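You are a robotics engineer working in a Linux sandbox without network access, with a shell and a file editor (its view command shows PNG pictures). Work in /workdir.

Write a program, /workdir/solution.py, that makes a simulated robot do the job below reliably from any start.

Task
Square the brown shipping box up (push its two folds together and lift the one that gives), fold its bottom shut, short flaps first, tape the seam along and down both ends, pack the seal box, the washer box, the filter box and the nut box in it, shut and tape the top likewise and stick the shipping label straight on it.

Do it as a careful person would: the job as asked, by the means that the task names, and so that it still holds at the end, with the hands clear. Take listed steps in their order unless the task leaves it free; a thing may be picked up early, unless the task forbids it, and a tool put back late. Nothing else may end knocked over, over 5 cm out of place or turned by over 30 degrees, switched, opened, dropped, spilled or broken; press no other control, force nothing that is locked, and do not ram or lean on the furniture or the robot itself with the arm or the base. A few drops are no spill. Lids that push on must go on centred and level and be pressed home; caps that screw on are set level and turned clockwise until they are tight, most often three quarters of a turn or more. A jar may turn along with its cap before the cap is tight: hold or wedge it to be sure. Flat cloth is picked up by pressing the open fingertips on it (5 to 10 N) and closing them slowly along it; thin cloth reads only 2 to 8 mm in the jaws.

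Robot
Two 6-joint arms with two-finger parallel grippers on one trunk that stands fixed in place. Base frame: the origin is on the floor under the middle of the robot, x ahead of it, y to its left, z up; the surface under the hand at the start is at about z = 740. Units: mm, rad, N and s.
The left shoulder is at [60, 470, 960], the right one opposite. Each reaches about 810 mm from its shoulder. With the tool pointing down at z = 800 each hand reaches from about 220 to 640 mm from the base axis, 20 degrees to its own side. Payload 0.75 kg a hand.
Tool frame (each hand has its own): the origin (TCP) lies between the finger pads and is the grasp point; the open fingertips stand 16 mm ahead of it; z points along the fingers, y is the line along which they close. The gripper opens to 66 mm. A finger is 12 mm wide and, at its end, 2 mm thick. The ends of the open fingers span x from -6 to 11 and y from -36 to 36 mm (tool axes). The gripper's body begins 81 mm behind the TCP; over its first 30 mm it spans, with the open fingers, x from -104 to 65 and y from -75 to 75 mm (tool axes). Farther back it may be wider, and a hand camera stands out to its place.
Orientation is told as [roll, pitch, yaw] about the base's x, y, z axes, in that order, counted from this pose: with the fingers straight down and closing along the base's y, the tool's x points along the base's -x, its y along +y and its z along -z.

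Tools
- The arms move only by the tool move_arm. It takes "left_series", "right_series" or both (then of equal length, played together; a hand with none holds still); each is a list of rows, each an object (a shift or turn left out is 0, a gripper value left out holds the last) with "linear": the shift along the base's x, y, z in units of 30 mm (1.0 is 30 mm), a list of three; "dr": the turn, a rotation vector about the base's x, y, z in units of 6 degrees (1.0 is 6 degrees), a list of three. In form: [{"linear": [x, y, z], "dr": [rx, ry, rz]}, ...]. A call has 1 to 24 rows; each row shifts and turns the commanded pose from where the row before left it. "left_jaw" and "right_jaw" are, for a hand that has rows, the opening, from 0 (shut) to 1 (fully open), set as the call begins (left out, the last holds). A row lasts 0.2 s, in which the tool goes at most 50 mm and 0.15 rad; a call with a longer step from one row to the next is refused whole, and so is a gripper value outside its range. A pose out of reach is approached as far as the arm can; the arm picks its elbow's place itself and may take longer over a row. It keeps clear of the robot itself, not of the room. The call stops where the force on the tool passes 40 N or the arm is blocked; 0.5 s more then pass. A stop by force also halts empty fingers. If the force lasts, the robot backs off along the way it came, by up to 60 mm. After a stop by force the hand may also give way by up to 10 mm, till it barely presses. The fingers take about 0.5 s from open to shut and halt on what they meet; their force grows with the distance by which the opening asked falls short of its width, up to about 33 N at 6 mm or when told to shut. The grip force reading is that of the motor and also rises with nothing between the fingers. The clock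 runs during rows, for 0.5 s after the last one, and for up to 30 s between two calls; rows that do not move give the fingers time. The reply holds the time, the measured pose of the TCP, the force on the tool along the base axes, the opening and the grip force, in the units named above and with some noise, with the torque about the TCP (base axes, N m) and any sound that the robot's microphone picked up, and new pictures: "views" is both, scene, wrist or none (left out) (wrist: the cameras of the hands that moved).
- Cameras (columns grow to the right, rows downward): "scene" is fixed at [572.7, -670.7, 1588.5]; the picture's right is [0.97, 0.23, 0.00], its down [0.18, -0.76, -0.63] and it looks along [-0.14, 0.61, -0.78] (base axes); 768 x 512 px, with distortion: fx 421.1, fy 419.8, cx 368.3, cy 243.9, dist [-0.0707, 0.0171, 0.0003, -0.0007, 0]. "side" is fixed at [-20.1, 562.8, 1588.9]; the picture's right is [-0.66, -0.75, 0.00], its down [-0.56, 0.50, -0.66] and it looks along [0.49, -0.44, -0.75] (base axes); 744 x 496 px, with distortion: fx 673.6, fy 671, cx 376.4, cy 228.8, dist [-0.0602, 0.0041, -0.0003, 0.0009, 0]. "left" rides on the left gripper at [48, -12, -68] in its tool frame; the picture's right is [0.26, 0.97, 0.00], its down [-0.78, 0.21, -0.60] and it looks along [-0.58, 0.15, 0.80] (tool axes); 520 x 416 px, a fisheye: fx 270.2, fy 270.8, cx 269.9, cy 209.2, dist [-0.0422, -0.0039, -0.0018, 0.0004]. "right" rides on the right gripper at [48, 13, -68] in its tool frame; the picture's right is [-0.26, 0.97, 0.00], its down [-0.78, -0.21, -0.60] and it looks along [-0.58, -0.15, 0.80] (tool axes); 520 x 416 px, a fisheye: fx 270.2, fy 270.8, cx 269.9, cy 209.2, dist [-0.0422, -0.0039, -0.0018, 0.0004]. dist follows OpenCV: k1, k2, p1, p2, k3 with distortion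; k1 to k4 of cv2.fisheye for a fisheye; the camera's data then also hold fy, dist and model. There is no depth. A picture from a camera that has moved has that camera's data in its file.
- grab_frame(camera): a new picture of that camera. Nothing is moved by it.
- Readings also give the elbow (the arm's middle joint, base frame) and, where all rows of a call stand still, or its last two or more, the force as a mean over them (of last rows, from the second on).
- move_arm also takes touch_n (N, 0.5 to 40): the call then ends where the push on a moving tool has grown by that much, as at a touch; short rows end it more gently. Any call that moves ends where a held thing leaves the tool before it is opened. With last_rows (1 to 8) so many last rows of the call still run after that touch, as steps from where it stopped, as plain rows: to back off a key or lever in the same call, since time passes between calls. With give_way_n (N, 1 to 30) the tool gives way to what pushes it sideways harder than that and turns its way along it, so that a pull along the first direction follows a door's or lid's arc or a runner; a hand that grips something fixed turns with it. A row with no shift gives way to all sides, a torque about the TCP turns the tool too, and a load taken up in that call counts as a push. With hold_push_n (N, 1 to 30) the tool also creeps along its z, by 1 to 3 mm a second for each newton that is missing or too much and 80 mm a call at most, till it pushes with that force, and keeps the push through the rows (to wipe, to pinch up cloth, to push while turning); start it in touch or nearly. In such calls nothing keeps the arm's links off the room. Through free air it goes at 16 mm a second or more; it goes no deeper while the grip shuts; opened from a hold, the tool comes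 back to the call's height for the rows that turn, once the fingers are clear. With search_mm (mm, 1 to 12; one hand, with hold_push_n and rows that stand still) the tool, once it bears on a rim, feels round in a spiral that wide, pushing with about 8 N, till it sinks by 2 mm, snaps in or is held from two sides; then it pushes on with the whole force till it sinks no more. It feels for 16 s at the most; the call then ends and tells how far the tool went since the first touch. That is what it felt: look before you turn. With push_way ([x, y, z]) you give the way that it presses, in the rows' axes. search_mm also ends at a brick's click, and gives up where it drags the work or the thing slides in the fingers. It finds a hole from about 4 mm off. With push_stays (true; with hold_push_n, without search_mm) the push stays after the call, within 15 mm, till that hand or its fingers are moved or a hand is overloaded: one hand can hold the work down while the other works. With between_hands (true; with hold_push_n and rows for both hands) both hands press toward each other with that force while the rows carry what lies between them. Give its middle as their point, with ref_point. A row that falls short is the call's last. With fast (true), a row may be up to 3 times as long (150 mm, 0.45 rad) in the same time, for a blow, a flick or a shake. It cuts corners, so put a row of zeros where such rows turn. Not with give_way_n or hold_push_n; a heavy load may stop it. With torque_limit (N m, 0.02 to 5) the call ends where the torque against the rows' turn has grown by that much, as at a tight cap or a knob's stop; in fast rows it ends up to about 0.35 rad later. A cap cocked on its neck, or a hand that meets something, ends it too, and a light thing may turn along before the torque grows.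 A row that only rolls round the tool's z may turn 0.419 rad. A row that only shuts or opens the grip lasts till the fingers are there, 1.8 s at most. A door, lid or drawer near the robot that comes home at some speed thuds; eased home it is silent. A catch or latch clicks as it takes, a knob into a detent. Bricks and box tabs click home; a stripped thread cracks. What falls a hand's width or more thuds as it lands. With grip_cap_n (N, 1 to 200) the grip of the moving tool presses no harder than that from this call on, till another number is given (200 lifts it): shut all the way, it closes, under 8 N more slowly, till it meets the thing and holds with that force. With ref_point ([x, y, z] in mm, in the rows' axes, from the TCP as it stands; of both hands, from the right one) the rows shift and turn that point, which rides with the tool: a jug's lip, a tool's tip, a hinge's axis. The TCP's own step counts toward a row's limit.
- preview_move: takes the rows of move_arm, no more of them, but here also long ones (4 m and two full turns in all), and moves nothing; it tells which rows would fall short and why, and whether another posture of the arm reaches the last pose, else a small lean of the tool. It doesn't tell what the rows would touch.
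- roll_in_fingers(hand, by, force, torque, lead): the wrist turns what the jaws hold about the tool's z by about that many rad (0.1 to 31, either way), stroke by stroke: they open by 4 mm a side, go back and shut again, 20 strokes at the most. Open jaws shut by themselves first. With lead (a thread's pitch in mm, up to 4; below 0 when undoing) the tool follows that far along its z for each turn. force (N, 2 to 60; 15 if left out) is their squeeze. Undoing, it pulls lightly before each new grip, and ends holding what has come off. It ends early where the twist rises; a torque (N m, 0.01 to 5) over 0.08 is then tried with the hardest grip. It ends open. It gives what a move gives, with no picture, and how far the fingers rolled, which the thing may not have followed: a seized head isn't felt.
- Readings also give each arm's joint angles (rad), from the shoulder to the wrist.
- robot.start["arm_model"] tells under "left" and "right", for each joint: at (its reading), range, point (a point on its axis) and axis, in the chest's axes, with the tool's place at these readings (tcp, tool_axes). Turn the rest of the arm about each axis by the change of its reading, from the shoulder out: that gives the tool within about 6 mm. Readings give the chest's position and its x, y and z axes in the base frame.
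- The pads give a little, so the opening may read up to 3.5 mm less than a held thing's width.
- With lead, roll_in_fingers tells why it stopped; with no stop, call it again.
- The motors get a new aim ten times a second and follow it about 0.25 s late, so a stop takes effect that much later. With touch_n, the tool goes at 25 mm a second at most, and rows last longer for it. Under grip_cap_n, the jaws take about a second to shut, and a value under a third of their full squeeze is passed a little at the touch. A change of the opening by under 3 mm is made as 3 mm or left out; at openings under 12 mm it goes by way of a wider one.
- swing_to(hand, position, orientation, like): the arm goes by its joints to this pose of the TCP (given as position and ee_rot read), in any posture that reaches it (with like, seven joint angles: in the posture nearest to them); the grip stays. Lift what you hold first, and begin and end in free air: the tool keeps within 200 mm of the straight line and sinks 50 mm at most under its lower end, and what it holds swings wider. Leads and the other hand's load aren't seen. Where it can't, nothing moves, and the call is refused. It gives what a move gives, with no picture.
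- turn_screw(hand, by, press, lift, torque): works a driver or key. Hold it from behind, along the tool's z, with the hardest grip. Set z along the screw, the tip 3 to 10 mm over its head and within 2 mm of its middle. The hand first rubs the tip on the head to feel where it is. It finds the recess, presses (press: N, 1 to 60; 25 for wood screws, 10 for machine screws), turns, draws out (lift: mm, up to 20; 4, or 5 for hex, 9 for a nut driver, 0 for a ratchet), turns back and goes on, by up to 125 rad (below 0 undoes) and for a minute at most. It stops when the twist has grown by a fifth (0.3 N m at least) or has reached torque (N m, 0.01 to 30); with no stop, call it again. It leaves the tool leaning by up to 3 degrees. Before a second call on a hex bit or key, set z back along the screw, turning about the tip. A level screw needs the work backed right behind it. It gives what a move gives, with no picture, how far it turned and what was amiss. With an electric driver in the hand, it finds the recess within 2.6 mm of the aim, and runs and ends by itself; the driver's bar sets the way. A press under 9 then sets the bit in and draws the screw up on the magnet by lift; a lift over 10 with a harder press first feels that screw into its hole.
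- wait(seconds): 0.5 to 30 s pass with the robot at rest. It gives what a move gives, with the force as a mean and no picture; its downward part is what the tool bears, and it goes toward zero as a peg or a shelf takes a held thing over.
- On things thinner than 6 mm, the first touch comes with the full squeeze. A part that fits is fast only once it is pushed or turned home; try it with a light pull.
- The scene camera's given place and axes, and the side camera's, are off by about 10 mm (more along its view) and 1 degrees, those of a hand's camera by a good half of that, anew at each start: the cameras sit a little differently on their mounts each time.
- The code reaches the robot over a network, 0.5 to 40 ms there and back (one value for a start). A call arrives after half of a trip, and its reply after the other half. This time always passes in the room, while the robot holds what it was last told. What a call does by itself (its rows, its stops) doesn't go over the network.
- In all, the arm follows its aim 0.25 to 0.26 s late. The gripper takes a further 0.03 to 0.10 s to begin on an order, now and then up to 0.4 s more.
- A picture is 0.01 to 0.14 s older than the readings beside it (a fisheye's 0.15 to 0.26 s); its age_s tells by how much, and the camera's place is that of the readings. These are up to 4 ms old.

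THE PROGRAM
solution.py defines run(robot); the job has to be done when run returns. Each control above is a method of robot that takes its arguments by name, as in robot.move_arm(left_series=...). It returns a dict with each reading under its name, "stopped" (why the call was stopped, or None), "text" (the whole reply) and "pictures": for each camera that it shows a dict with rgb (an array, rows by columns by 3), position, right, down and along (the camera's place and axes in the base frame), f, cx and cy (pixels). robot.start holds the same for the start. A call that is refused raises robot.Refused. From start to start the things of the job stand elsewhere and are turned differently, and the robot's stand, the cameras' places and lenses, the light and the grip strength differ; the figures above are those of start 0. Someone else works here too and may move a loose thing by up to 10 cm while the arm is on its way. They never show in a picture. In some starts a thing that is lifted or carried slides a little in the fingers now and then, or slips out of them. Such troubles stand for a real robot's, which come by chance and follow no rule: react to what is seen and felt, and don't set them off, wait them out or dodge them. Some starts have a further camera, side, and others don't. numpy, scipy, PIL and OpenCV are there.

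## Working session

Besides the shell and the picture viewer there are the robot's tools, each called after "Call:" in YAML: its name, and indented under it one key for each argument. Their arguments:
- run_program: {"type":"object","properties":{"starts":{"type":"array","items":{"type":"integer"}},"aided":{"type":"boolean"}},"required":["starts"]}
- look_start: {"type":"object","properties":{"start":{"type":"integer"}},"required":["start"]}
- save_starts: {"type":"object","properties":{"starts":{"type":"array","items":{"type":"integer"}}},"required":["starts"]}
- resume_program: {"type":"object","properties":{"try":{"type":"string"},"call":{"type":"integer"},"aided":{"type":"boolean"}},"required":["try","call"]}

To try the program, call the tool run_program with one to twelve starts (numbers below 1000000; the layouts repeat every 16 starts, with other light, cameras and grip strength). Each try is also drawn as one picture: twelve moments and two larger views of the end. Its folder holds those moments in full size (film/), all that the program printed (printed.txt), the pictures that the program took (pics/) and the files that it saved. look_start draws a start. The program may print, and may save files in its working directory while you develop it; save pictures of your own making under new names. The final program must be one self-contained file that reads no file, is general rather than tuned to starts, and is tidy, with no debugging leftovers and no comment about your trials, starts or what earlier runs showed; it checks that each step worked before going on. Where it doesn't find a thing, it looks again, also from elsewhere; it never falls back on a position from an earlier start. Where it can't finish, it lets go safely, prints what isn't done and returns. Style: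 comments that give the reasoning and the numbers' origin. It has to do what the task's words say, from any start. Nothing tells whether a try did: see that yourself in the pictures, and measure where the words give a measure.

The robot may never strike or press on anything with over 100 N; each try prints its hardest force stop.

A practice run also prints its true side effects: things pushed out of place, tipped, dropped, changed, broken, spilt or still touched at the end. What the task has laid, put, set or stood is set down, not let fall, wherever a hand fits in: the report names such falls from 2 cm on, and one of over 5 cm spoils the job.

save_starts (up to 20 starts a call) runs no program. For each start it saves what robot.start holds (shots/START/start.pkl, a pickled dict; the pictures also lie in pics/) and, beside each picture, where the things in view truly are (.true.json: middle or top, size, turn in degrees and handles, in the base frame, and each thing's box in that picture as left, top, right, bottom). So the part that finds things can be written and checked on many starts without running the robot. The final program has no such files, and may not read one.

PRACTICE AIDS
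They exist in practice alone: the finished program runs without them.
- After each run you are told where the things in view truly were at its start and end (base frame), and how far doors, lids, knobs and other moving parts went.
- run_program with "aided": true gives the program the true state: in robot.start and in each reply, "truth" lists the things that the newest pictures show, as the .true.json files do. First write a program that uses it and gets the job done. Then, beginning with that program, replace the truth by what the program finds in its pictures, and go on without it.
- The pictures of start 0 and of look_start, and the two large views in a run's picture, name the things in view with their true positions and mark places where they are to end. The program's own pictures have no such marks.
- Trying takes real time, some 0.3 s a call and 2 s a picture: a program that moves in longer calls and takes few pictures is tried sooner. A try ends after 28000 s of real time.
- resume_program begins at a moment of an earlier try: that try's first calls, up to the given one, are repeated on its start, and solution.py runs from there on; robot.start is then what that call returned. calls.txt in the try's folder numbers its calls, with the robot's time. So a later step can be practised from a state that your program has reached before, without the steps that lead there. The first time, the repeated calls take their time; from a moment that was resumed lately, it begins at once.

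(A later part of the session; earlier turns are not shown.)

Call:
run_program:
  starts: [1,2,3,5,7,9,10,15]
  aided: true

```text
start 1: the program ran to its end; ended at 401 s after 305 calls; force stops 2, the hardest at 40 N; side effects: ct gun is still touched; ct carton back bottom is still touched; ct carton front bottom is still touched; picture: runs/073_start1/film.png
truly, at the start (base frame, mm): brown shipping box middle [388.0, 7.0, 742.0], turned -77.0 degrees; seal box middle [445.0, 306.0, 764.0], turned -10.0 degrees; brown shipping box inside top [344.0, -4.0, 818.0], turned -77.0 degrees; washer box middle [465.0, 404.0, 766.0], turned -15.0 degrees; filter box middle [572.0, 279.0, 763.0], turned -13.0 degrees; nut box middle [593.0, 377.0, 765.0], turned -9.0 degrees; shipping label middle [464.0, -464.0, 821.0], turned -89.0 degrees; order board middle [514.0, 342.0, 743.0], turned -102.0 degrees; brown shipping box front bottom flap middle [301.0, -14.0, 742.0], turned to 0.0 degrees (shut 90.0, open 0.0); brown shipping box back bottom flap middle [336.0, -160.0, 751.0], turned to 0.0 degrees (shut 90.0, open 0.0); brown shipping box left bottom flap middle [297.0, 21.0, 748.0], turned to 0.0 degrees (shut 90.0, open 0.0); brown shipping box back wall middle [422.0, -139.0, 751.0], turned to 178.0 degrees (shut 90.0, open 0.0); brown shipping box left wall middle [380.0, 41.0, 748.0], turned to 2.0 degrees (shut 90.0, open 0.0); brown shipping box left top flap middle [462.0, 60.0, 748.0], turned to 0.0 degrees (shut 90.0, open 0.0); brown shipping box front top flap middle [474.0, 27.0, 742.0], turned to 0.0 degrees (shut 90.0, open 0.0); brown shipping box back top flap middle [509.0, -119.0, 751.0], turned to 0.0 degrees (shut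 90.0, open 0.0)
truly, at the end (base frame, mm): brown shipping box middle [322.0, -97.0, 866.0], turned -35.0 degrees; seal box middle [445.0, 306.0, 764.0], turned -10.0 degrees; brown shipping box inside top [366.0, -34.0, 911.0], turned -35.0 degrees; washer box middle [465.0, 404.0, 766.0], turned -15.0 degrees; filter box middle [572.0, 279.0, 763.0], turned -13.0 degrees; nut box middle [593.0, 377.0, 765.0], turned -9.0 degrees; shipping label middle [464.0, -464.0, 821.0], turned -89.0 degrees; brown shipping box left bottom flap middle [307.0, 5.0, 913.0], turned to 90.1 degrees (shut 90.0, open 0.0); brown shipping box left wall middle [276.0, 28.0, 866.0], turned to 87.5 degrees (shut 90.0, open 0.0); red tape gun middle [511.0, -136.0, 1006.0], turned -43.0 degrees; brown shipping box front bottom flap middle [344.0, -66.0, 917.0], turned to 90.3 degrees (shut 90.0, open 0.0); brown shipping box back bottom flap middle [393.0, -6.0, 917.0], turned to 90.3 degrees (shut 90.0, open 0.0); brown shipping box back wall middle [415.0, 26.0, 866.0], turned to 92.5 degrees (shut 90.0, open 0.0); brown shipping box left top flap middle [277.0, 28.0, 781.0], turned to 0.0 degrees (shut 90.0, open 0.0); brown shipping box right bottom flap middle [430.0, -76.0, 913.0], turned to 90.1 degrees (shut 90.0, open 0.0); brown shipping box right wall middle [461.0, -99.0, 866.0], turned to 87.5 degrees (shut 90.0, open 0.0)
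truly, parts that move: brown shipping box front bottom flap turns from 90 (shut) to 0 (open) degrees: 0 at the start, -2.3 to 90.3 on the way, 90.3 at the end; brown shipping box back bottom flap turns from 90 (shut) to 0 (open) degrees: 0 at the start, -2.4 to 90.3 on the way, 90.3 at the end; brown shipping box left bottom flap turns from 90 (shut) to 0 (open) degrees: 0 at the start, -0.4 to 149.1 on the way, 90.1 at the end; brown shipping box back wall turns from 90 (shut) to 0 (open) degrees: 178 at the start, 45 to 178 on the way, 92.5 at the end; brown shipping box left wall turns from 90 (shut) to 0 (open) degrees: 2 at the start, 2 to 99.9 on the way, 87.5 at the end; brown shipping box left top flap turns from 90 (shut) to 0 (open) degrees: 0 at the start, 0 to 0 on the way, 0 at the end; brown shipping box front top flap turns from 90 (shut) to 0 (open) degrees: 0 at the start, -1.5 to 2.5 on the way, 2.3 at the end; brown shipping box back top flap turns from 90 (shut) to 0 (open) degrees: 0 at the start, -0.5 to 6 on the way, 0.1 at the end

start 2: the program ran to its end; ended at 359 s after 256 calls; force stops 0; side effects: ct gun is still touched; ct carton back bottom is still touched; ct carton front bottom is still touched; picture: runs/073_start2/film.png
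truly, at the start (base frame, mm): brown shipping box middle [431.0, -61.0, 742.0], turned -94.0 degrees; seal box middle [535.0, 318.0, 764.0], turned -86.0 degrees; brown shipping box inside top [387.0, -59.0, 818.0], turned -94.0 degrees; washer box middle [635.0, 322.0, 766.0], turned -91.0 degrees; filter box middle [539.0, 188.0, 763.0], turned -89.0 degrees; nut box middle [639.0, 192.0, 765.0], turned -85.0 degrees; shipping label middle [487.0, -555.0, 821.0], turned -87.0 degrees; brown shipping box back wall middle [421.0, -211.0, 751.0], turned to 178.0 degrees (shut 90.0, open 0.0); brown shipping box back bottom flap middle [333.0, -205.0, 751.0], turned to 0.0 degrees (shut 90.0, open 0.0); brown shipping box front bottom flap middle [343.0, -56.0, 742.0], turned to 0.0 degrees (shut 90.0, open 0.0); brown shipping box back top flap middle [510.0, -217.0, 751.0], turned to 0.0 degrees (shut 90.0, open 0.0); brown shipping box left wall middle [433.0, -26.0, 748.0], turned to 2.0 degrees (shut 90.0, open 0.0); brown shipping box left bottom flap middle [349.0, -21.0, 748.0], turned to 0.0 degrees (shut 90.0, open 0.0); wiping cloth middle [474.0, 590.0, 766.0], its own corners [[575.0, 555.0, 742.0], [476.0, 585.0, 741.0], [346.0, 660.0, 741.0], [471.0, 551.0, 781.0]], 17% lying open; brown shipping box front top flap middle [520.0, -67.0, 742.0], turned to 0.0 degrees (shut 90.0, open 0.0); brown shipping box left top flap middle [518.0, -32.0, 748.0], turned to 0.0 degrees (shut 90.0, open 0.0)
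truly, at the end (base frame, mm): brown shipping box middle [349.0, -90.0, 866.0], turned -35.0 degrees; seal box middle [535.0, 318.0, 764.0], turned -86.0 degrees; brown shipping box inside top [393.0, -27.0, 911.0], turned -35.0 degrees; washer box middle [635.0, 322.0, 766.0], turned -91.0 degrees; filter box middle [539.0, 188.0, 763.0], turned -89.0 degrees; nut box middle [639.0, 192.0, 765.0], turned -85.0 degrees; shipping label middle [487.0, -555.0, 821.0], turned -87.0 degrees; brown shipping box left bottom flap middle [333.0, 13.0, 913.0], turned to 90.0 degrees (shut 90.0, open 0.0); brown shipping box left wall middle [303.0, 36.0, 866.0], turned to 88.4 degrees (shut 90.0, open 0.0); red tape gun middle [538.0, -127.0, 996.0], turned -73.0 degrees; brown shipping box front bottom flap middle [370.0, -59.0, 917.0], turned to 90.3 degrees (shut 90.0, open 0.0); brown shipping box back bottom flap middle [418.0, 2.0, 917.0], turned to 90.3 degrees (shut 90.0, open 0.0); brown shipping box back wall middle [440.0, 34.0, 866.0], turned to 91.6 degrees (shut 90.0, open 0.0); brown shipping box left top flap middle [303.0, 36.0, 781.0], turned to 0.0 degrees (shut 90.0, open 0.0); brown shipping box right bottom flap middle [455.0, -70.0, 913.0], turned to 90.0 degrees (shut 90.0, open 0.0); brown shipping box right wall middle [486.0, -92.0, 866.0], turned to 88.4 degrees (shut 90.0, open 0.0)
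truly, parts that move: brown shipping box back wall turns from 90 (shut) to 0 (open) degrees: 178 at the start, 45 to 178 on the way, 91.6 at the end; brown shipping box back bottom flap turns from 90 (shut) to 0 (open) degrees: 0 at the start, -4.1 to 90.3 on the way, 90.3 at the end; brown shipping box front bottom flap turns from 90 (shut) to 0 (open) degrees: 0 at the start, -4.3 to 90.3 on the way, 90.3 at the end; brown shipping box back top flap turns from 90 (shut) to 0 (open) degrees: 0 at the start, 0 to 4.2 on the way, 0.8 at the end; brown shipping box left wall turns from 90 (shut) to 0 (open) degrees: 2 at the start, 2 to 97.5 on the way, 88.4 at the end; brown shipping box left bottom flap turns from 90 (shut) to 0 (open) degrees: 0 at the start, 0 to 148.4 on the way, 90 at the end; brown shipping box front top flap turns from 90 (shut) to 0 (open) degrees: 0 at the start, -3.6 to 3 on the way, 1.1 at the end; brown shipping box left top flap turns from 90 (shut) to 0 (open) degrees: 0 at the start, 0 to 0 on the way, 0 at the end

start 3: the program ran to its end; ended at 338 s after 242 calls; force stops 0; side effects: ct gun is still touched; ct carton back bottom is still touched; ct carton front bottom is still touched; picture: runs/073_start3/film.png
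truly, at the start (base frame, mm): brown shipping box middle [445.0, 50.0, 742.0], turned -110.0 degrees; seal box middle [622.0, 430.0, 764.0], turned 164.0 degrees; brown shipping box inside top [403.0, 65.0, 818.0], turned -110.0 degrees; washer box middle [592.0, 334.0, 766.0], turned 159.0 degrees; filter box middle [499.0, 470.0, 763.0], turned 161.0 degrees; nut box middle [468.0, 375.0, 765.0], turned 165.0 degrees; shipping label middle [482.0, -448.0, 821.0], turned -96.0 degrees; brown shipping box back bottom flap middle [311.0, -61.0, 751.0], turned to 0.0 degrees (shut 90.0, open 0.0); brown shipping box back wall middle [395.0, -91.0, 751.0], turned to 178.0 degrees (shut 90.0, open 0.0); brown shipping box right wall middle [383.0, -124.0, 744.0], turned to 2.0 degrees (shut 90.0, open 0.0); brown shipping box front bottom flap middle [361.0, 80.0, 742.0], turned to 0.0 degrees (shut 90.0, open 0.0); brown shipping box back top flap middle [478.0, -121.0, 751.0], turned to 0.0 degrees (shut 90.0, open 0.0); brown shipping box left bottom flap middle [377.0, 112.0, 748.0], turned to 0.0 degrees (shut 90.0, open 0.0); brown shipping box left wall middle [457.0, 83.0, 748.0], turned to 2.0 degrees (shut 90.0, open 0.0); brown shipping box front top flap middle [529.0, 21.0, 742.0], turned to 0.0 degrees (shut 90.0, open 0.0); brown shipping box left top flap middle [537.0, 55.0, 748.0], turned to 0.0 degrees (shut 90.0, open 0.0)
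truly, at the end (base frame, mm): brown shipping box middle [353.0, -97.0, 866.0], turned -32.0 degrees; seal box middle [622.0, 430.0, 764.0], turned 164.0 degrees; brown shipping box inside top [393.0, -32.0, 911.0], turned -32.0 degrees; washer box middle [592.0, 334.0, 766.0], turned 159.0 degrees; filter box middle [499.0, 470.0, 763.0], turned 161.0 degrees; nut box middle [468.0, 375.0, 765.0], turned 165.0 degrees; shipping label middle [482.0, -448.0, 821.0], turned -96.0 degrees; brown shipping box left bottom flap middle [332.0, 4.0, 913.0], turned to 90.1 degrees (shut 90.0, open 0.0); brown shipping box left wall middle [300.0, 25.0, 866.0], turned to 87.5 degrees (shut 90.0, open 0.0); red tape gun middle [542.0, -128.0, 998.0], turned 25.0 degrees; brown shipping box front bottom flap middle [373.0, -65.0, 917.0], turned to 90.3 degrees (shut 90.0, open 0.0); brown shipping box back bottom flap middle [418.0, -2.0, 917.0], turned to 90.3 degrees (shut 90.0, open 0.0); brown shipping box back wall middle [438.0, 30.0, 866.0], turned to 92.5 degrees (shut 90.0, open 0.0); brown shipping box left top flap middle [300.0, 25.0, 781.0], turned to 0.0 degrees (shut 90.0, open 0.0); brown shipping box right bottom flap middle [459.0, -71.0, 913.0], turned to 90.1 degrees (shut 90.0, open 0.0); brown shipping box right wall middle [491.0, -92.0, 866.0], turned to 87.5 degrees (shut 90.0, open 0.0)
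truly, parts that move: brown shipping box back bottom flap turns from 90 (shut) to 0 (open) degrees: 0 at the start, -3.1 to 90.3 on the way, 90.3 at the end; brown shipping box back wall turns from 90 (shut) to 0 (open) degrees: 178 at the start, 45 to 178 on the way, 92.5 at the end; brown shipping box right wall turns from 90 (shut) to 0 (open) degrees: 2 at the start, 2 to 135 on the way, 87.5 at the end; brown shipping box front bottom flap turns from 90 (shut) to 0 (open) degrees: 0 at the start, -3.2 to 90.3 on the way, 90.3 at the end; brown shipping box back top flap turns from 90 (shut) to 0 (open) degrees: 0 at the start, 0 to 4.1 on the way, 1 at the end; brown shipping box left bottom flap turns from 90 (shut) to 0 (open) degrees: 0 at the start, -0.1 to 147.8 on the way, 90.1 at the end; brown shipping box left wall turns from 90 (shut) to 0 (open) degrees: 2 at the start, 2 to 100.8 on the way, 87.5 at the end; brown shipping box front top flap turns from 90 (shut) to 0 (open) degrees: 0 at the start, -1.7 to 3.9 on the way, 1.1 at the end

start 5: the program ran to its end; ended at 204 s after 153 calls; force stops 0; side effects: ct carton front bottom is still touched; ct carton back bottom is still touched; picture: runs/073_start5/film.png
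truly, at the start (base frame, mm): brown shipping box middle [500.0, 33.0, 742.0], turned -88.0 degrees; seal box middle [603.0, 293.0, 764.0], turned 103.0 degrees; brown shipping box inside top [455.0, 32.0, 818.0], turned -88.0 degrees; washer box middle [504.0, 275.0, 766.0], turned 98.0 degrees; filter box middle [578.0, 421.0, 763.0], turned 100.0 degrees; nut box middle [480.0, 403.0, 765.0], turned 104.0 degrees; shipping label middle [486.0, -518.0, 821.0], turned -92.0 degrees; brown shipping box back bottom flap middle [416.0, -119.0, 751.0], turned to 0.0 degrees (shut 90.0, open 0.0); brown shipping box front bottom flap middle [411.0, 30.0, 742.0], turned to 0.0 degrees (shut 90.0, open 0.0); brown shipping box right bottom flap middle [421.0, -154.0, 744.0], turned to -0.0 degrees (shut 90.0, open 0.0); brown shipping box left bottom flap middle [414.0, 66.0, 748.0], turned to 0.0 degrees (shut 90.0, open 0.0); brown shipping box back wall middle [505.0, -116.0, 751.0], turned to 178.0 degrees (shut 90.0, open 0.0); order board middle [542.0, 343.0, 743.0], turned 11.0 degrees; brown shipping box right wall middle [506.0, -152.0, 744.0], turned to 2.0 degrees (shut 90.0, open 0.0); brown shipping box left wall middle [499.0, 69.0, 748.0], turned to 2.0 degrees (shut 90.0, open 0.0); brown shipping box back top flap middle [594.0, -113.0, 751.0], turned to 0.0 degrees (shut 90.0, open 0.0)
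truly, at the end (base frame, mm): brown shipping box middle [504.0, 34.0, 742.0], turned -89.0 degrees; seal box middle [603.0, 293.0, 764.0], turned 103.0 degrees; brown shipping box inside top [459.0, 33.0, 819.0], turned -89.0 degrees; filter box middle [578.0, 421.0, 763.0], turned 100.0 degrees; nut box middle [480.0, 403.0, 765.0], turned 104.0 degrees; shipping label middle [486.0, -518.0, 821.0], turned -92.0 degrees; brown shipping box front bottom flap middle [415.0, 32.0, 742.0], turned to -0.1 degrees (shut 90.0, open 0.0); brown shipping box right bottom flap middle [421.0, -28.0, 800.0], turned to 0.9 degrees (shut 90.0, open 0.0); brown shipping box right wall middle [506.0, -26.0, 800.0], turned to 132.4 degrees (shut 90.0, open 0.0); brown shipping box back bottom flap middle [413.0, 133.0, 857.0], turned to -1.1 degrees (shut 90.0, open 0.0); brown shipping box left bottom flap middle [415.0, 194.0, 798.0], turned to -0.3 degrees (shut 90.0, open 0.0); brown shipping box back wall middle [501.0, 136.0, 856.0], turned to 47.6 degrees (shut 90.0, open 0.0); brown shipping box front top flap middle [593.0, 37.0, 742.0], turned to 0.3 degrees (shut 90.0, open 0.0); brown shipping box right top flap middle [590.0, -24.0, 800.0], turned to -0.0 degrees (shut 90.0, open 0.0); brown shipping box left wall middle [500.0, 196.0, 798.0], turned to 132.4 degrees (shut 90.0, open 0.0); brown shipping box back top flap middle [590.0, 138.0, 856.0], turned to 0.0 degrees (shut 90.0, open 0.0)
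truly, parts that move: brown shipping box back bottom flap turns from 90 (shut) to 0 (open) degrees: 0 at the start, -1.3 to 0.4 on the way, -1.1 at the end; brown shipping box front bottom flap turns from 90 (shut) to 0 (open) degrees: 0 at the start, -0.7 to 0.1 on the way, -0.1 at the end; brown shipping box right bottom flap turns from 90 (shut) to 0 (open) degrees: -0 at the start, -0 to 0.9 on the way, 0.9 at the end; brown shipping box left bottom flap turns from 90 (shut) to 0 (open) degrees: 0 at the start, -0.5 to 0.3 on the way, -0.3 at the end; brown shipping box back wall turns from 90 (shut) to 0 (open) degrees: 178 at the start, 45 to 178 on the way, 47.6 at the end; brown shipping box right wall turns from 90 (shut) to 0 (open) degrees: 2 at the start, 2 to 135 on the way, 132.4 at the end; brown shipping box left wall turns from 90 (shut) to 0 (open) degrees: 2 at the start, 2 to 132.4 on the way, 132.4 at the end; brown shipping box back top flap turns from 90 (shut) to 0 (open) degrees: 0 at the start, 0 to 0 on the way, 0 at the end

start 7: the program ran to its end; ended at 485 s after 378 calls; force stops 4, the hardest at 40 N; side effects: ct gun is still touched; ct carton back bottom is still touched; ct carton front bottom is still touched; picture: runs/073_start7/film.png
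truly, at the start (base frame, mm): brown shipping box middle [420.0, 195.0, 742.0], turned -105.0 degrees; seal box middle [434.0, 447.0, 764.0], turned 92.0 degrees; brown shipping box inside top [377.0, 206.0, 818.0], turned -105.0 degrees; washer box middle [334.0, 447.0, 766.0], turned 87.0 degrees; filter box middle [434.0, 577.0, 763.0], turned 89.0 degrees; nut box middle [334.0, 577.0, 765.0], turned 93.0 degrees; shipping label middle [459.0, -371.0, 821.0], turned -88.0 degrees; brown shipping box back bottom flap middle [296.0, 73.0, 751.0], turned to 0.0 degrees (shut 90.0, open 0.0); brown shipping box back wall middle [381.0, 50.0, 751.0], turned to 178.0 degrees (shut 90.0, open 0.0); brown shipping box back top flap middle [467.0, 27.0, 751.0], turned to 0.0 degrees (shut 90.0, open 0.0); order board middle [384.0, 507.0, 743.0], turned 0.0 degrees; brown shipping box front bottom flap middle [334.0, 218.0, 742.0], turned to 0.0 degrees (shut 90.0, open 0.0); brown shipping box left bottom flap middle [347.0, 251.0, 748.0], turned to 0.0 degrees (shut 90.0, open 0.0); brown shipping box left wall middle [429.0, 229.0, 748.0], turned to 2.0 degrees (shut 90.0, open 0.0); brown shipping box front top flap middle [506.0, 172.0, 742.0], turned to 0.0 degrees (shut 90.0, open 0.0); red tape gun middle [415.0, -237.0, 775.0], turned 2.0 degrees
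truly, at the end (base frame, mm): brown shipping box middle [324.0, -88.0, 866.0], turned -33.0 degrees; seal box middle [434.0, 447.0, 764.0], turned 92.0 degrees; brown shipping box inside top [366.0, -24.0, 911.0], turned -33.0 degrees; washer box middle [334.0, 447.0, 766.0], turned 87.0 degrees; filter box middle [434.0, 577.0, 763.0], turned 89.0 degrees; nut box middle [334.0, 577.0, 765.0], turned 93.0 degrees; shipping label middle [459.0, -371.0, 821.0], turned -88.0 degrees; brown shipping box left bottom flap middle [306.0, 14.0, 913.0], turned to 90.1 degrees (shut 90.0, open 0.0); brown shipping box left wall middle [275.0, 36.0, 866.0], turned to 87.5 degrees (shut 90.0, open 0.0); red tape gun middle [512.0, -124.0, 994.0], turned 9.0 degrees; brown shipping box front bottom flap middle [345.0, -56.0, 917.0], turned to 90.3 degrees (shut 90.0, open 0.0); brown shipping box back bottom flap middle [393.0, 5.0, 917.0], turned to 90.3 degrees (shut 90.0, open 0.0); brown shipping box back wall middle [414.0, 37.0, 866.0], turned to 92.5 degrees (shut 90.0, open 0.0); brown shipping box right bottom flap middle [431.0, -64.0, 913.0], turned to 90.1 degrees (shut 90.0, open 0.0); brown shipping box left top flap middle [275.0, 36.0, 781.0], turned to -0.1 degrees (shut 90.0, open 0.0); brown shipping box right wall middle [463.0, -86.0, 866.0], turned to 87.5 degrees (shut 90.0, open 0.0)
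truly, parts that move: brown shipping box back bottom flap turns from 90 (shut) to 0 (open) degrees: 0 at the start, -2.5 to 90.3 on the way, 90.3 at the end; brown shipping box back wall turns from 90 (shut) to 0 (open) degrees: 178 at the start, 45 to 178 on the way, 92.5 at the end; brown shipping box back top flap turns from 90 (shut) to 0 (open) degrees: 0 at the start, -1.3 to 5.8 on the way, -1.3 at the end; brown shipping box front bottom flap turns from 90 (shut) to 0 (open) degrees: 0 at the start, -2.9 to 90.3 on the way, 90.3 at the end; brown shipping box left bottom flap turns from 90 (shut) to 0 (open) degrees: 0 at the start, -1.4 to 148.6 on the way, 90.1 at the end; brown shipping box left wall turns from 90 (shut) to 0 (open) degrees: 2 at the start, 2 to 135 on the way, 87.5 at the end; brown shipping box front top flap turns from 90 (shut) to 0 (open) degrees: 0 at the start, -0.1 to 4.1 on the way, 3.2 at the end; brown shipping box left top flap turns from 90 (shut) to 0 (open) degrees: 0 at the start, -0.1 to 0 on the way, -0.1 at the end

start 9: the program ran to its end; ended at 327 s after 227 calls; force stops 0; side effects: ct gun is still touched; ct carton back bottom is still touched; ct carton front bottom is still touched; picture: runs/073_start9/film.png
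truly, at the start (base frame, mm): brown shipping box middle [447.0, 26.0, 742.0], turned -81.0 degrees; seal box middle [623.0, 387.0, 764.0], turned -154.0 degrees; brown shipping box inside top [403.0, 19.0, 818.0], turned -81.0 degrees; washer box middle [664.0, 296.0, 766.0], turned -159.0 degrees; filter box middle [504.0, 334.0, 763.0], turned -157.0 degrees; nut box middle [545.0, 242.0, 765.0], turned -153.0 degrees; shipping label middle [488.0, -503.0, 821.0], turned -93.0 degrees; brown shipping box back bottom flap middle [382.0, -136.0, 751.0], turned to 0.0 degrees (shut 90.0, open 0.0); brown shipping box front bottom flap middle [359.0, 12.0, 742.0], turned to 0.0 degrees (shut 90.0, open 0.0); brown shipping box right bottom flap middle [392.0, -170.0, 744.0], turned to -0.0 degrees (shut 90.0, open 0.0); brown shipping box back wall middle [470.0, -122.0, 751.0], turned to 178.0 degrees (shut 90.0, open 0.0); brown shipping box left bottom flap middle [357.0, 47.0, 748.0], turned to 0.0 degrees (shut 90.0, open 0.0); brown shipping box right wall middle [476.0, -157.0, 744.0], turned to 2.0 degrees (shut 90.0, open 0.0); brown shipping box left wall middle [441.0, 61.0, 748.0], turned to 2.0 degrees (shut 90.0, open 0.0); brown shipping box back top flap middle [558.0, -108.0, 751.0], turned to 0.0 degrees (shut 90.0, open 0.0); brown shipping box right top flap middle [560.0, -143.0, 744.0], turned to -0.0 degrees (shut 90.0, open 0.0)
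truly, at the end (base frame, mm): brown shipping box middle [339.0, -112.0, 866.0], turned -32.0 degrees; seal box middle [623.0, 387.0, 764.0], turned -154.0 degrees; brown shipping box inside top [379.0, -47.0, 911.0], turned -32.0 degrees; washer box middle [664.0, 296.0, 766.0], turned -159.0 degrees; filter box middle [504.0, 334.0, 763.0], turned -157.0 degrees; nut box middle [545.0, 242.0, 765.0], turned -153.0 degrees; shipping label middle [488.0, -503.0, 821.0], turned -93.0 degrees; brown shipping box left bottom flap middle [318.0, -10.0, 913.0], turned to 90.0 degrees (shut 90.0, open 0.0); brown shipping box left wall middle [286.0, 11.0, 866.0], turned to 88.0 degrees (shut 90.0, open 0.0); red tape gun middle [527.0, -145.0, 996.0], turned -98.0 degrees; brown shipping box front bottom flap middle [359.0, -79.0, 917.0], turned to 90.3 degrees (shut 90.0, open 0.0); brown shipping box back bottom flap middle [404.0, -16.0, 917.0], turned to 90.3 degrees (shut 90.0, open 0.0); brown shipping box back wall middle [424.0, 16.0, 866.0], turned to 92.0 degrees (shut 90.0, open 0.0); brown shipping box left top flap middle [286.0, 11.0, 781.0], turned to 0.0 degrees (shut 90.0, open 0.0); brown shipping box right bottom flap middle [445.0, -85.0, 913.0], turned to 90.0 degrees (shut 90.0, open 0.0); brown shipping box right wall middle [477.0, -106.0, 866.0], turned to 88.0 degrees (shut 90.0, open 0.0)
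truly, parts that move: brown shipping box back bottom flap turns from 90 (shut) to 0 (open) degrees: 0 at the start, -3 to 90.3 on the way, 90.3 at the end; brown shipping box front bottom flap turns from 90 (shut) to 0 (open) degrees: 0 at the start, -2.8 to 90.3 on the way, 90.3 at the end; brown shipping box right bottom flap turns from 90 (shut) to 0 (open) degrees: -0 at the start, -1.3 to 150 on the way, 90 at the end; brown shipping box back wall turns from 90 (shut) to 0 (open) degrees: 178 at the start, 45 to 178 on the way, 92 at the end; brown shipping box left bottom flap turns from 90 (shut) to 0 (open) degrees: 0 at the start, -0.1 to 148.8 on the way, 90 at the end; brown shipping box right wall turns from 90 (shut) to 0 (open) degrees: 2 at the start, 2 to 135 on the way, 88 at the end; brown shipping box left wall turns from 90 (shut) to 0 (open) degrees: 2 at the start, 2 to 98.5 on the way, 88 at the end; brown shipping box back top flap turns from 90 (shut) to 0 (open) degrees: 0 at the start, 0 to 3 on the way, 0.8 at the end

start 10: the program ran to its end; ended at 344 s after 249 calls; force stops 0; side effects: ct gun is still touched; ct carton back bottom is still touched; ct carton front bottom is still touched; picture: runs/073_start10/film.png
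truly, at the start (base frame, mm): brown shipping box middle [427.0, 35.0, 742.0], turned -90.0 degrees; seal box middle [672.0, 292.0, 764.0], turned 104.0 degrees; brown shipping box inside top [383.0, 35.0, 818.0], turned -90.0 degrees; washer box middle [575.0, 271.0, 766.0], turned 99.0 degrees; filter box middle [644.0, 419.0, 763.0], turned 101.0 degrees; nut box middle [547.0, 398.0, 765.0], turned 105.0 degrees; shipping label middle [485.0, -515.0, 821.0], turned -88.0 degrees; brown shipping box back bottom flap middle [338.0, -115.0, 751.0], turned to 0.0 degrees (shut 90.0, open 0.0); brown shipping box right bottom flap middle [342.0, -150.0, 744.0], turned to -0.0 degrees (shut 90.0, open 0.0); brown shipping box front bottom flap middle [339.0, 35.0, 742.0], turned to 0.0 degrees (shut 90.0, open 0.0); brown shipping box left bottom flap middle [342.0, 70.0, 748.0], turned to 0.0 degrees (shut 90.0, open 0.0); brown shipping box back wall middle [427.0, -115.0, 751.0], turned to 178.0 degrees (shut 90.0, open 0.0); brown shipping box right wall middle [427.0, -150.0, 744.0], turned to 2.0 degrees (shut 90.0, open 0.0); brown shipping box left wall middle [427.0, 70.0, 748.0], turned to 2.0 degrees (shut 90.0, open 0.0); brown shipping box left top flap middle [512.0, 70.0, 748.0], turned to 0.0 degrees (shut 90.0, open 0.0); brown shipping box back top flap middle [516.0, -115.0, 751.0], turned to 0.0 degrees (shut 90.0, open 0.0)
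truly, at the end (base frame, mm): brown shipping box middle [349.0, -108.0, 866.0], turned -35.0 degrees; seal box middle [672.0, 292.0, 764.0], turned 104.0 degrees; brown shipping box inside top [393.0, -45.0, 911.0], turned -35.0 degrees; washer box middle [575.0, 271.0, 766.0], turned 99.0 degrees; filter box middle [644.0, 419.0, 763.0], turned 101.0 degrees; nut box middle [547.0, 398.0, 765.0], turned 105.0 degrees; shipping label middle [485.0, -515.0, 821.0], turned -88.0 degrees; brown shipping box left bottom flap middle [334.0, -5.0, 913.0], turned to 90.1 degrees (shut 90.0, open 0.0); brown shipping box left wall middle [304.0, 18.0, 866.0], turned to 88.1 degrees (shut 90.0, open 0.0); red tape gun middle [538.0, -148.0, 998.0], turned -20.0 degrees; brown shipping box front bottom flap middle [371.0, -77.0, 917.0], turned to 90.3 degrees (shut 90.0, open 0.0); brown shipping box back bottom flap middle [420.0, -16.0, 917.0], turned to 90.3 degrees (shut 90.0, open 0.0); brown shipping box back wall middle [441.0, 15.0, 866.0], turned to 91.9 degrees (shut 90.0, open 0.0); brown shipping box left top flap middle [304.0, 18.0, 781.0], turned to 0.0 degrees (shut 90.0, open 0.0); brown shipping box right bottom flap middle [456.0, -88.0, 913.0], turned to 90.0 degrees (shut 90.0, open 0.0); brown shipping box right wall middle [487.0, -111.0, 866.0], turned to 88.1 degrees (shut 90.0, open 0.0)
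truly, parts that move: brown shipping box back bottom flap turns from 90 (shut) to 0 (open) degrees: 0 at the start, -3 to 90.3 on the way, 90.3 at the end; brown shipping box right bottom flap turns from 90 (shut) to 0 (open) degrees: -0 at the start, -0 to 150.1 on the way, 90 at the end; brown shipping box front bottom flap turns from 90 (shut) to 0 (open) degrees: 0 at the start, -2.9 to 90.3 on the way, 90.3 at the end; brown shipping box left bottom flap turns from 90 (shut) to 0 (open) degrees: 0 at the start, -0.2 to 148.9 on the way, 90.1 at the end; brown shipping box back wall turns from 90 (shut) to 0 (open) degrees: 178 at the start, 45 to 178 on the way, 91.9 at the end; brown shipping box right wall turns from 90 (shut) to 0 (open) degrees: 2 at the start, 2 to 135 on the way, 88.1 at the end; brown shipping box left wall turns from 90 (shut) to 0 (open) degrees: 2 at the start, 2 to 135 on the way, 88.1 at the end; brown shipping box left top flap turns from 90 (shut) to 0 (open) degrees: 0 at the start, 0 to 0 on the way, 0 at the end

start 15: the program ran to its end; ended at 181 s after 127 calls; force stops 1, the hardest at 40 N; side effects: ct carton front bottom is still touched; ct carton back bottom is still touched; picture: runs/073_start15/film.png
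truly, at the start (base frame, mm): brown shipping box middle [489.0, -34.0, 742.0], turned -106.0 degrees; seal box middle [621.0, 311.0, 764.0], turned -173.0 degrees; brown shipping box inside top [446.0, -22.0, 818.0], turned -106.0 degrees; washer box middle [629.0, 211.0, 766.0], turned -178.0 degrees; filter box middle [491.0, 300.0, 763.0], turned -176.0 degrees; nut box middle [499.0, 200.0, 765.0], turned -172.0 degrees; shipping label middle [486.0, -560.0, 821.0], turned -93.0 degrees; wiping cloth middle [474.0, 590.0, 766.0], its own corners [[575.0, 555.0, 742.0], [476.0, 585.0, 741.0], [346.0, 660.0, 741.0], [471.0, 551.0, 781.0]], 17% lying open; brown shipping box back bottom flap middle [363.0, -154.0, 751.0], turned to 0.0 degrees (shut 90.0, open 0.0); brown shipping box right bottom flap middle [357.0, -189.0, 744.0], turned to -0.0 degrees (shut 90.0, open 0.0); brown shipping box back wall middle [448.0, -178.0, 751.0], turned to 178.0 degrees (shut 90.0, open 0.0); brown shipping box front bottom flap middle [404.0, -10.0, 742.0], turned to 0.0 degrees (shut 90.0, open 0.0); brown shipping box right wall middle [439.0, -212.0, 744.0], turned to 2.0 degrees (shut 90.0, open 0.0); brown shipping box left bottom flap middle [417.0, 23.0, 748.0], turned to 0.0 degrees (shut 90.0, open 0.0); brown shipping box left wall middle [499.0, 0.0, 748.0], turned to 2.0 degrees (shut 90.0, open 0.0); brown shipping box back top flap middle [534.0, -203.0, 751.0], turned to 0.0 degrees (shut 90.0, open 0.0)
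truly, at the end (base frame, mm): brown shipping box middle [496.0, -34.0, 742.0], turned -93.0 degrees; seal box middle [621.0, 311.0, 764.0], turned -173.0 degrees; brown shipping box inside top [451.0, -32.0, 818.0], turned -93.0 degrees; washer box middle [629.0, 211.0, 766.0], turned -178.0 degrees; filter box middle [491.0, 300.0, 763.0], turned -176.0 degrees; nut box middle [499.0, 200.0, 765.0], turned -172.0 degrees; shipping label middle [486.0, -560.0, 821.0], turned -93.0 degrees; brown shipping box front bottom flap middle [407.0, -30.0, 742.0], turned to -0.1 degrees (shut 90.0, open 0.0); brown shipping box right bottom flap middle [408.0, -91.0, 801.0], turned to 0.8 degrees (shut 90.0, open 0.0); brown shipping box right wall middle [493.0, -95.0, 801.0], turned to 131.3 degrees (shut 90.0, open 0.0); brown shipping box back bottom flap middle [411.0, 69.0, 859.0], turned to -1.0 degrees (shut 90.0, open 0.0); brown shipping box left bottom flap middle [418.0, 131.0, 799.0], turned to 0.3 degrees (shut 90.0, open 0.0); brown shipping box back wall middle [500.0, 65.0, 858.0], turned to 48.7 degrees (shut 90.0, open 0.0); brown shipping box front top flap middle [585.0, -38.0, 742.0], turned to 0.3 degrees (shut 90.0, open 0.0); brown shipping box right top flap middle [578.0, -99.0, 801.0], turned to 0.0 degrees (shut 90.0, open 0.0); brown shipping box left wall middle [503.0, 127.0, 799.0], turned to 131.3 degrees (shut 90.0, open 0.0)
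truly, parts that move: brown shipping box back bottom flap turns from 90 (shut) to 0 (open) degrees: 0 at the start, -1.1 to 0.4 on the way, -1 at the end; brown shipping box right bottom flap turns from 90 (shut) to 0 (open) degrees: -0 at the start, -0 to 0.8 on the way, 0.8 at the end; brown shipping box back wall turns from 90 (shut) to 0 (open) degrees: 178 at the start, 45 to 178 on the way, 48.7 at the end; brown shipping box front bottom flap turns from 90 (shut) to 0 (open) degrees: 0 at the start, -0.7 to 0.1 on the way, -0.1 at the end; brown shipping box right wall turns from 90 (shut) to 0 (open) degrees: 2 at the start, 2 to 135 on the way, 131.3 at the end; brown shipping box left bottom flap turns from 90 (shut) to 0 (open) degrees: 0 at the start, 0 to 0.4 on the way, 0.3 at the end; brown shipping box left wall turns from 90 (shut) to 0 (open) degrees: 2 at the start, 2 to 131.3 on the way, 131.3 at the end; brown shipping box back top flap turns from 90 (shut) to 0 (open) degrees: 0 at the start, 0 to 0 on the way, 0 at the end
```

```bash
cd /workdir; ./brief
```

```text
073_start1: survey@1 square_box@30
      STOP ('slide_flat', 30) stopped in row 3 (right hand): the force on the tool passed its limit at 40 N (the reading {'left': '[-0 0 2]', 'right': '[5 3
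      STOP ('lift_fold', 125) stopped in row 3 (right hand): the force on the tool passed its limit at 40 N (the reading {'right': '[-1 1 2]'}
   stand_up@245 fold1@272 S N F tape1@364
      File "/workdir/src/taping.py", line 81, in roll
      File "/workdir/dev2.py", line 32, in gunlog
      KeyError: 'yaw'
  
073_start2: survey@1 square_box@32
      SHORT ('press_down', 84) ["left hand out of reach, approached as fa:row 9 (row 9: the arm would meet the robot's body; short by "]
   stand_up@163 fold1@189 S N F tape1@284
      SHORT ('take_gun', 44) ["right hand out of reach, approached as f:row 2 (row 2: the arm can't take that pose from this posture"]
      SHORT ('take_gun', 52) ["right hand out of reach, approached as f:row 1 (row 1: the arm can't take that pose from this posture"]
      SHORT ('take_gun', 53) ["right hand out of reach, approached as f:row 1 (row 1: the arm can't take that pose from this posture"]
      SHORT ('take_gun', 55) ["right hand out of reach, approached as f:row 1 (row 1: the arm can't take that pose from this posture"]
      SHORT ('take_gun', 44) ["right hand out of reach, approached as f:row 1 (row 1: the arm can't take that pose from this posture"]
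      SHORT ('take_gun', 52) ["right hand out of reach, approached as f:row 1 (row 1: the arm can't take that pose from this posture"]
      SHORT ('take_gun', 52) ['right hand out of reach, approached as f:row 5 (row 5: joint 6 at its end (1 is at the shoulder); sho']
      SHORT ('take_gun', 53) ['right hand out of reach, approached as f:row 3 (row 3: joint 6 at its end (1 is at the shoulder); sho']
      SHORT ('take_gun', 55) ['right hand out of reach, approached as f:row 3 (row 3: joint 6 at its end (1 is at the shoulder); sho']
      File "/workdir/src/taping.py", line 81, in roll
      File "/workdir/dev2.py", line 32, in gunlog
      KeyError: 'yaw'
  
073_start3: survey@1 square_box@29
      see#10 the lying box left q0.51 n38 [475 53 739 -1 3] | [470 55 742] y-95.0 t0 c2
   stand_up@162 fold1@190 D S N F tape1@298
      File "/workdir/src/taping.py", line 81, in roll
      File "/workdir/dev2.py", line 32, in gunlog
      KeyError: 'yaw'
  
073_start5: survey@1 square_box@30
      see#15 the lying box q0.44 n43 [508 34 740 1 87] | [504 35 742] y-89.0 t0 c132
      see#16 the lying box q0.45 n48 [508 34 740 1 92] | [504 34 742] y-89.0 t0 c132
      see#17 the lying box q0.57 n54 [507 34 740 -1 74] | [504 34 742] y-89.0 t0 c132
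      see#18 the lying box q0.39 n64 [607 184 740 3 -0] | [504 34 742] y-89.0 t0 c132
      TROUBLE the lying box was not found
  
073_start7: survey@1 square_box@31
      STOP ('slide_flat', 30) stopped in row 3 (left hand): the force on the tool passed its limit at 40 N (the readings {'left': '[5 -2 -0]', 'right': '[-2
      STOP ('lift_fold', 129) stopped in row 3 (right hand): the force on the tool passed its limit at 40 N (the reading {'right': '[2 2 0]'}
      STOP ('press_down', 84) stopped in row 3 (right hand): the force on the tool passed its limit at 40 N (the reading {'right': '[-1 -0 6]'}
      see#26 the lying box q0.69 n69 [495 136 740 -2 47] | [492 141 742] y-92.0 t0 c47
   stand_up@318 fold1@348 S N F tape1@444
      File "/workdir/src/taping.py", line 81, in roll
      File "/workdir/dev2.py", line 32, in gunlog
      KeyError: 'yaw'
  
073_start9: survey@1 square_box@31 stand_up@164 fold1@192 S N F tape1@289
      File "/workdir/src/taping.py", line 81, in roll
      File "/workdir/dev2.py", line 32, in gunlog
      KeyError: 'yaw'
  
073_start10: survey@1 square_box@30 stand_up@162 fold1@191 D S N F tape1@303
      File "/workdir/src/taping.py", line 81, in roll
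      File "/workdir/dev2.py", line 32, in gunlog
      KeyError: 'yaw'
  
073_start15: survey@1 square_box@31
      STOP ('slide_flat', 30) stopped in row 3 (right hand): the force on the tool passed its limit at 40 N (the reading {'left': '[-7 6 2]', 'right': '[4 2
      SHORT ('slide_flat', 30) ["right hand out of reach, approached as f:row 1 (row 1: the arm can't take that pose from this posture"]
      see#16 the lying box q0.52 n45 [487 -34 740 -3 90] | [496 -33 742] y-93.0 t0 c131
      see#17 the lying box q0.44 n45 [496 -32 740 -3 90] | [496 -34 742] y-93.0 t0 c131
      see#18 the lying box q0.57 n69 [496 -34 740 -3 77] | [496 -34 742] y-93.0 t0 c131
      see#19 the lying box q0.46 n38 [502 46 740 -4 46] | [496 -34 742] y-93.0 t0 c131
      TROUBLE the lying box was not found
  
```

```bash
cd /workdir; ls; wc -l src/*.py; cat solution.py; cat dev2.py
```

```text
__pycache__
brief
ck
dev.py
dev2.py
exp1.py
exp2.py
exp3.py
exp4.py
exp5.py
last
old
pics
py
runs
shots
show.py
show4.py
solution.py
src
stack.py
start0
states
tmp
tools.py
   45 src/boxwork.py
  176 src/closing.py
  154 src/geo.py
   35 src/goods.py
   78 src/labelling.py
  198 src/motion.py
  106 src/packing.py
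  170 src/seeing.py
   79 src/shapes.py
  218 src/squaring.py
  161 src/taping.py
  104 src/turning.py
  260 src/vision.py
 1784 total
import sys
sys.path.insert(0,'/workdir')
from dev2 import *
from labelling import *
STEPS=[survey,square_box,stand_up,('fold1',fold_flaps),('tape1',tape_seam),turn_over,open_wide,pack,('fold2',fold_flaps),('tape2',tape_seam),stick_label]
def run(robot):
    drive(robot,STEPS)
from dev import *
from seeing import *
import json,time,traceback
def truth_of(rig): return getattr(rig,'truth',{})
class Spy:
    """passes calls on, keeps the newest truth and counts"""
    def __init__(self,robot): self._r=robot; self.start=robot.start; self.Refused=robot.Refused; self.n=0; self.T={}; self.last=robot.start
    def __getattr__(self,name):
        f=getattr(self._r,name)
        def call(**k):
            r=f(**k); self.n+=1
            if r.get('truth'): self.T.update(things(r)); self.now=things(r)
            if 'left_position' in r: self.last=r
            for l in r.get('text','').split('\n'):
                if l.startswith('heard') and not set(l[7:].split(', '))<={'rip','snap'} or 'slip' in l or 'left the' in l or 'leaves' in l: P('   HEARD',l[:120])
            return r
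        return call
class LRig(Rig):
    nlook=0
    def play(self,paths,jaws=None,**o):
        fr=[f for f in traceback.extract_stack() if '/src/' in f.filename and 'motion' not in f.filename or f.filename.endswith('built.py') and f.name not in dir(Rig)]
        at=(fr[-1].name,fr[-1].lineno) if fr else ''
        try: Rig.play(self,paths,jaws,**o)
        except Snag as e:
            P('   STOP',at,str(e)[:90],{h:f0(self.force(h)) for h in paths}); raise
        short=[k[:40]+':'+str(v)[:60] for k,v in self.reply.items() if ' hand' in k]
        if short: P('   SHORT',at,short)
    def gunlog(self,T,G):
        import exp3
        K=exp3.gun_pose(self); I=self.robot.T; side='bottom' if T.p[2]>880 else 'top'
        if K is None or 'front %s flap'%side not in I or 'back %s flap'%side not in I: return
        a,b=vec(*I['front %s flap'%side]['centre']),vec(*I['back %s flap'%side]['centre']); yaw=I['front %s flap'%side]['yaw']; yaw=(yaw+32+45)%90-45-32
        B=level([*(a+b)[:2]/2,919.75 if side=='bottom' else 845.5],yaw); g=K.inv()@self.pose('right')
        self.track=getattr(self,'track',[])+['%s%s'%(f0(B.inv()@K.p),'S' if 'snap' in self.reply['text'] else '')]
        if len(self.track)>=22: P('   track',''.join(self.track),'dl %.0f w%.1f'%(np.degrees(np.arctan2(-g.R[2,2],g.R[0,2])),self.width('right'))); self.track=[]
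    def packed(self,T):
        I=self.robot.T; b=I['inside']; B=level([*b['top'][:2],T.p[2]],b['yaw']); B=B if B.R[0,0]*T.R[0,0]+B.R[1,0]*T.R[1,0]>0 else B@Pose(R=turn(Z,180))
        P('   in box',' '.join('%s %s y%.0f t%d'%(k[:3],f0(B.inv()@vec(*t['centre'])),(t['yaw']-azimuth_of(B.R[:,0])+45)%180-45,t['tilt']) for k,t in I.items() if k in('seal box','washer box','filter box','nut box','shipping label') and np.linalg.norm(vec(*t['centre'])-T.p)<150))
    def griplog(self,G):
        import exp3; self.track=[]
        P('   seen grip',f1(G.p),'delta %.1f'%np.degrees(np.arctan2(-G.R[2,2],G.R[0,2])),'twist %.1f'%np.degrees(np.arcsin(G.R[1,2]))); exp3.true_grip(self)
    def look(self,*hands):
        views=Rig.look(self,*hands); os.makedirs('looks',exist_ok=True); LRig.nlook+=1
        pickle.dump(dict(hands=hands,truth=dict(self.robot.T),t=self.reply['t'],tool={h:(self.pose(h).p,self.pose(h).R) for h in HANDS},
            views=[(dict({k:v for k,v in w.pic.items() if k!='rgb'},png=cv2.imencode('.png',w.rgb)[1]),w.pose.p,w.pose.R,self.slack,self.cast[h]) for h,w in zip(hands,views)]),open('looks/%03d.pk'%LRig.nlook,'wb'))
        return views
    def seen(self,what,views,fit):
        P('  see#%d'%LRig.nlook,what,'q%.2f n%d'%(fit.quality,fit.found),f0(fit.x),'|',tstr(self.robot.now if hasattr(self.robot,'now') else {},what))
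    def note(self,tag,*more):
        if more: return P(tag,*[f1(m) if isinstance(m,np.ndarray) and m.ndim==1 else ('%.1f'%m if isinstance(m,float) else m) for m in more])
        P(tag,' '.join('%s e%s F%s'%(h[0],f0(self.pose(h).p-self.aim[h].p),f0(self.force(h))) for h in HANDS),tstr(things(self.reply),'box'))
def tstr(T,what):
    if 'box' in what and not any(n in what for n in ('seal','washer','filter','nut')):
        b=T.get('brown shipping box',{}); w=T.get('left wall',{}).get('now') or (180-T['back wall']['now'] if 'back wall' in T else -1)
        return '%s y%s t%s c%.0f '%(f0(b.get('centre',[])),b.get('yaw'),b.get('tilt'),w)+' '.join('%s=%.0f'%(k[0]+k.split()[1][0],T[k]['now']) for k in sorted(T,key=lambda k:(k.split()+[''])[1]+k) if k.endswith('flap') and abs(T[k]['now'])>1.5)
    for k,t in T.items():
        if 'centre' in t and k.split()[-2:]==what.split()[-2:] or ('label' in what and 'label' in k): return '%s y%s t%s'%(f0(t['centre']),t['yaw'],t['tilt'])
    return ''
def load_look(run,n):
    import glob
    d=pickle.load(open(glob.glob('/workdir/runs/%s*/looks/%03d.pk'%(run,n))[0],'rb')); views=[]
    for pic,p,R,slack,cast in d['views']:
        w=View(dict(pic,rgb=cv2.imdecode(pic['png'],1)),slack,cast); w.pose=Pose(p,R); views.append(w)
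    return views,d
class Job:
    pass
def drive(robot,steps,resume=None,job=None):
    """resume: (run folder, step name)"""
    spy=Spy(robot); job=job or Job(); job.rig=LRig(spy); names=[s.__name__ if not isinstance(s,tuple) else s[0] for s in steps]
    first=0
    if resume:
        S=pickle.load(open('/workdir/runs/%s/ck_%s.pk'%resume,'rb')); job.__dict__.update(S['job']); job.rig.__dict__.update(S['rig']); first=names.index(resume[1]) if resume[1] in names else 0
    try:
        for name,s in list(zip(names,steps))[first:]+[('end',None)]:
            job.rig.wait(0.5)
            pickle.dump(dict(t=job.rig.reply['t'],job={k:v for k,v in job.__dict__.items() if k!='rig'},rig={k:v for k,v in job.rig.__dict__.items() if k not in('robot','reply','views')}),open('ck_%s.pk'%name,'wb'))
            P('=== %s t%.0f n%d'%(name,job.rig.reply['t'],spy.n))
            if s: (s[1] if isinstance(s,tuple) else s)(job)
    except Trouble as e: P('TROUBLE',e)
    except Exception: P(traceback.format_exc()[-900:])
```

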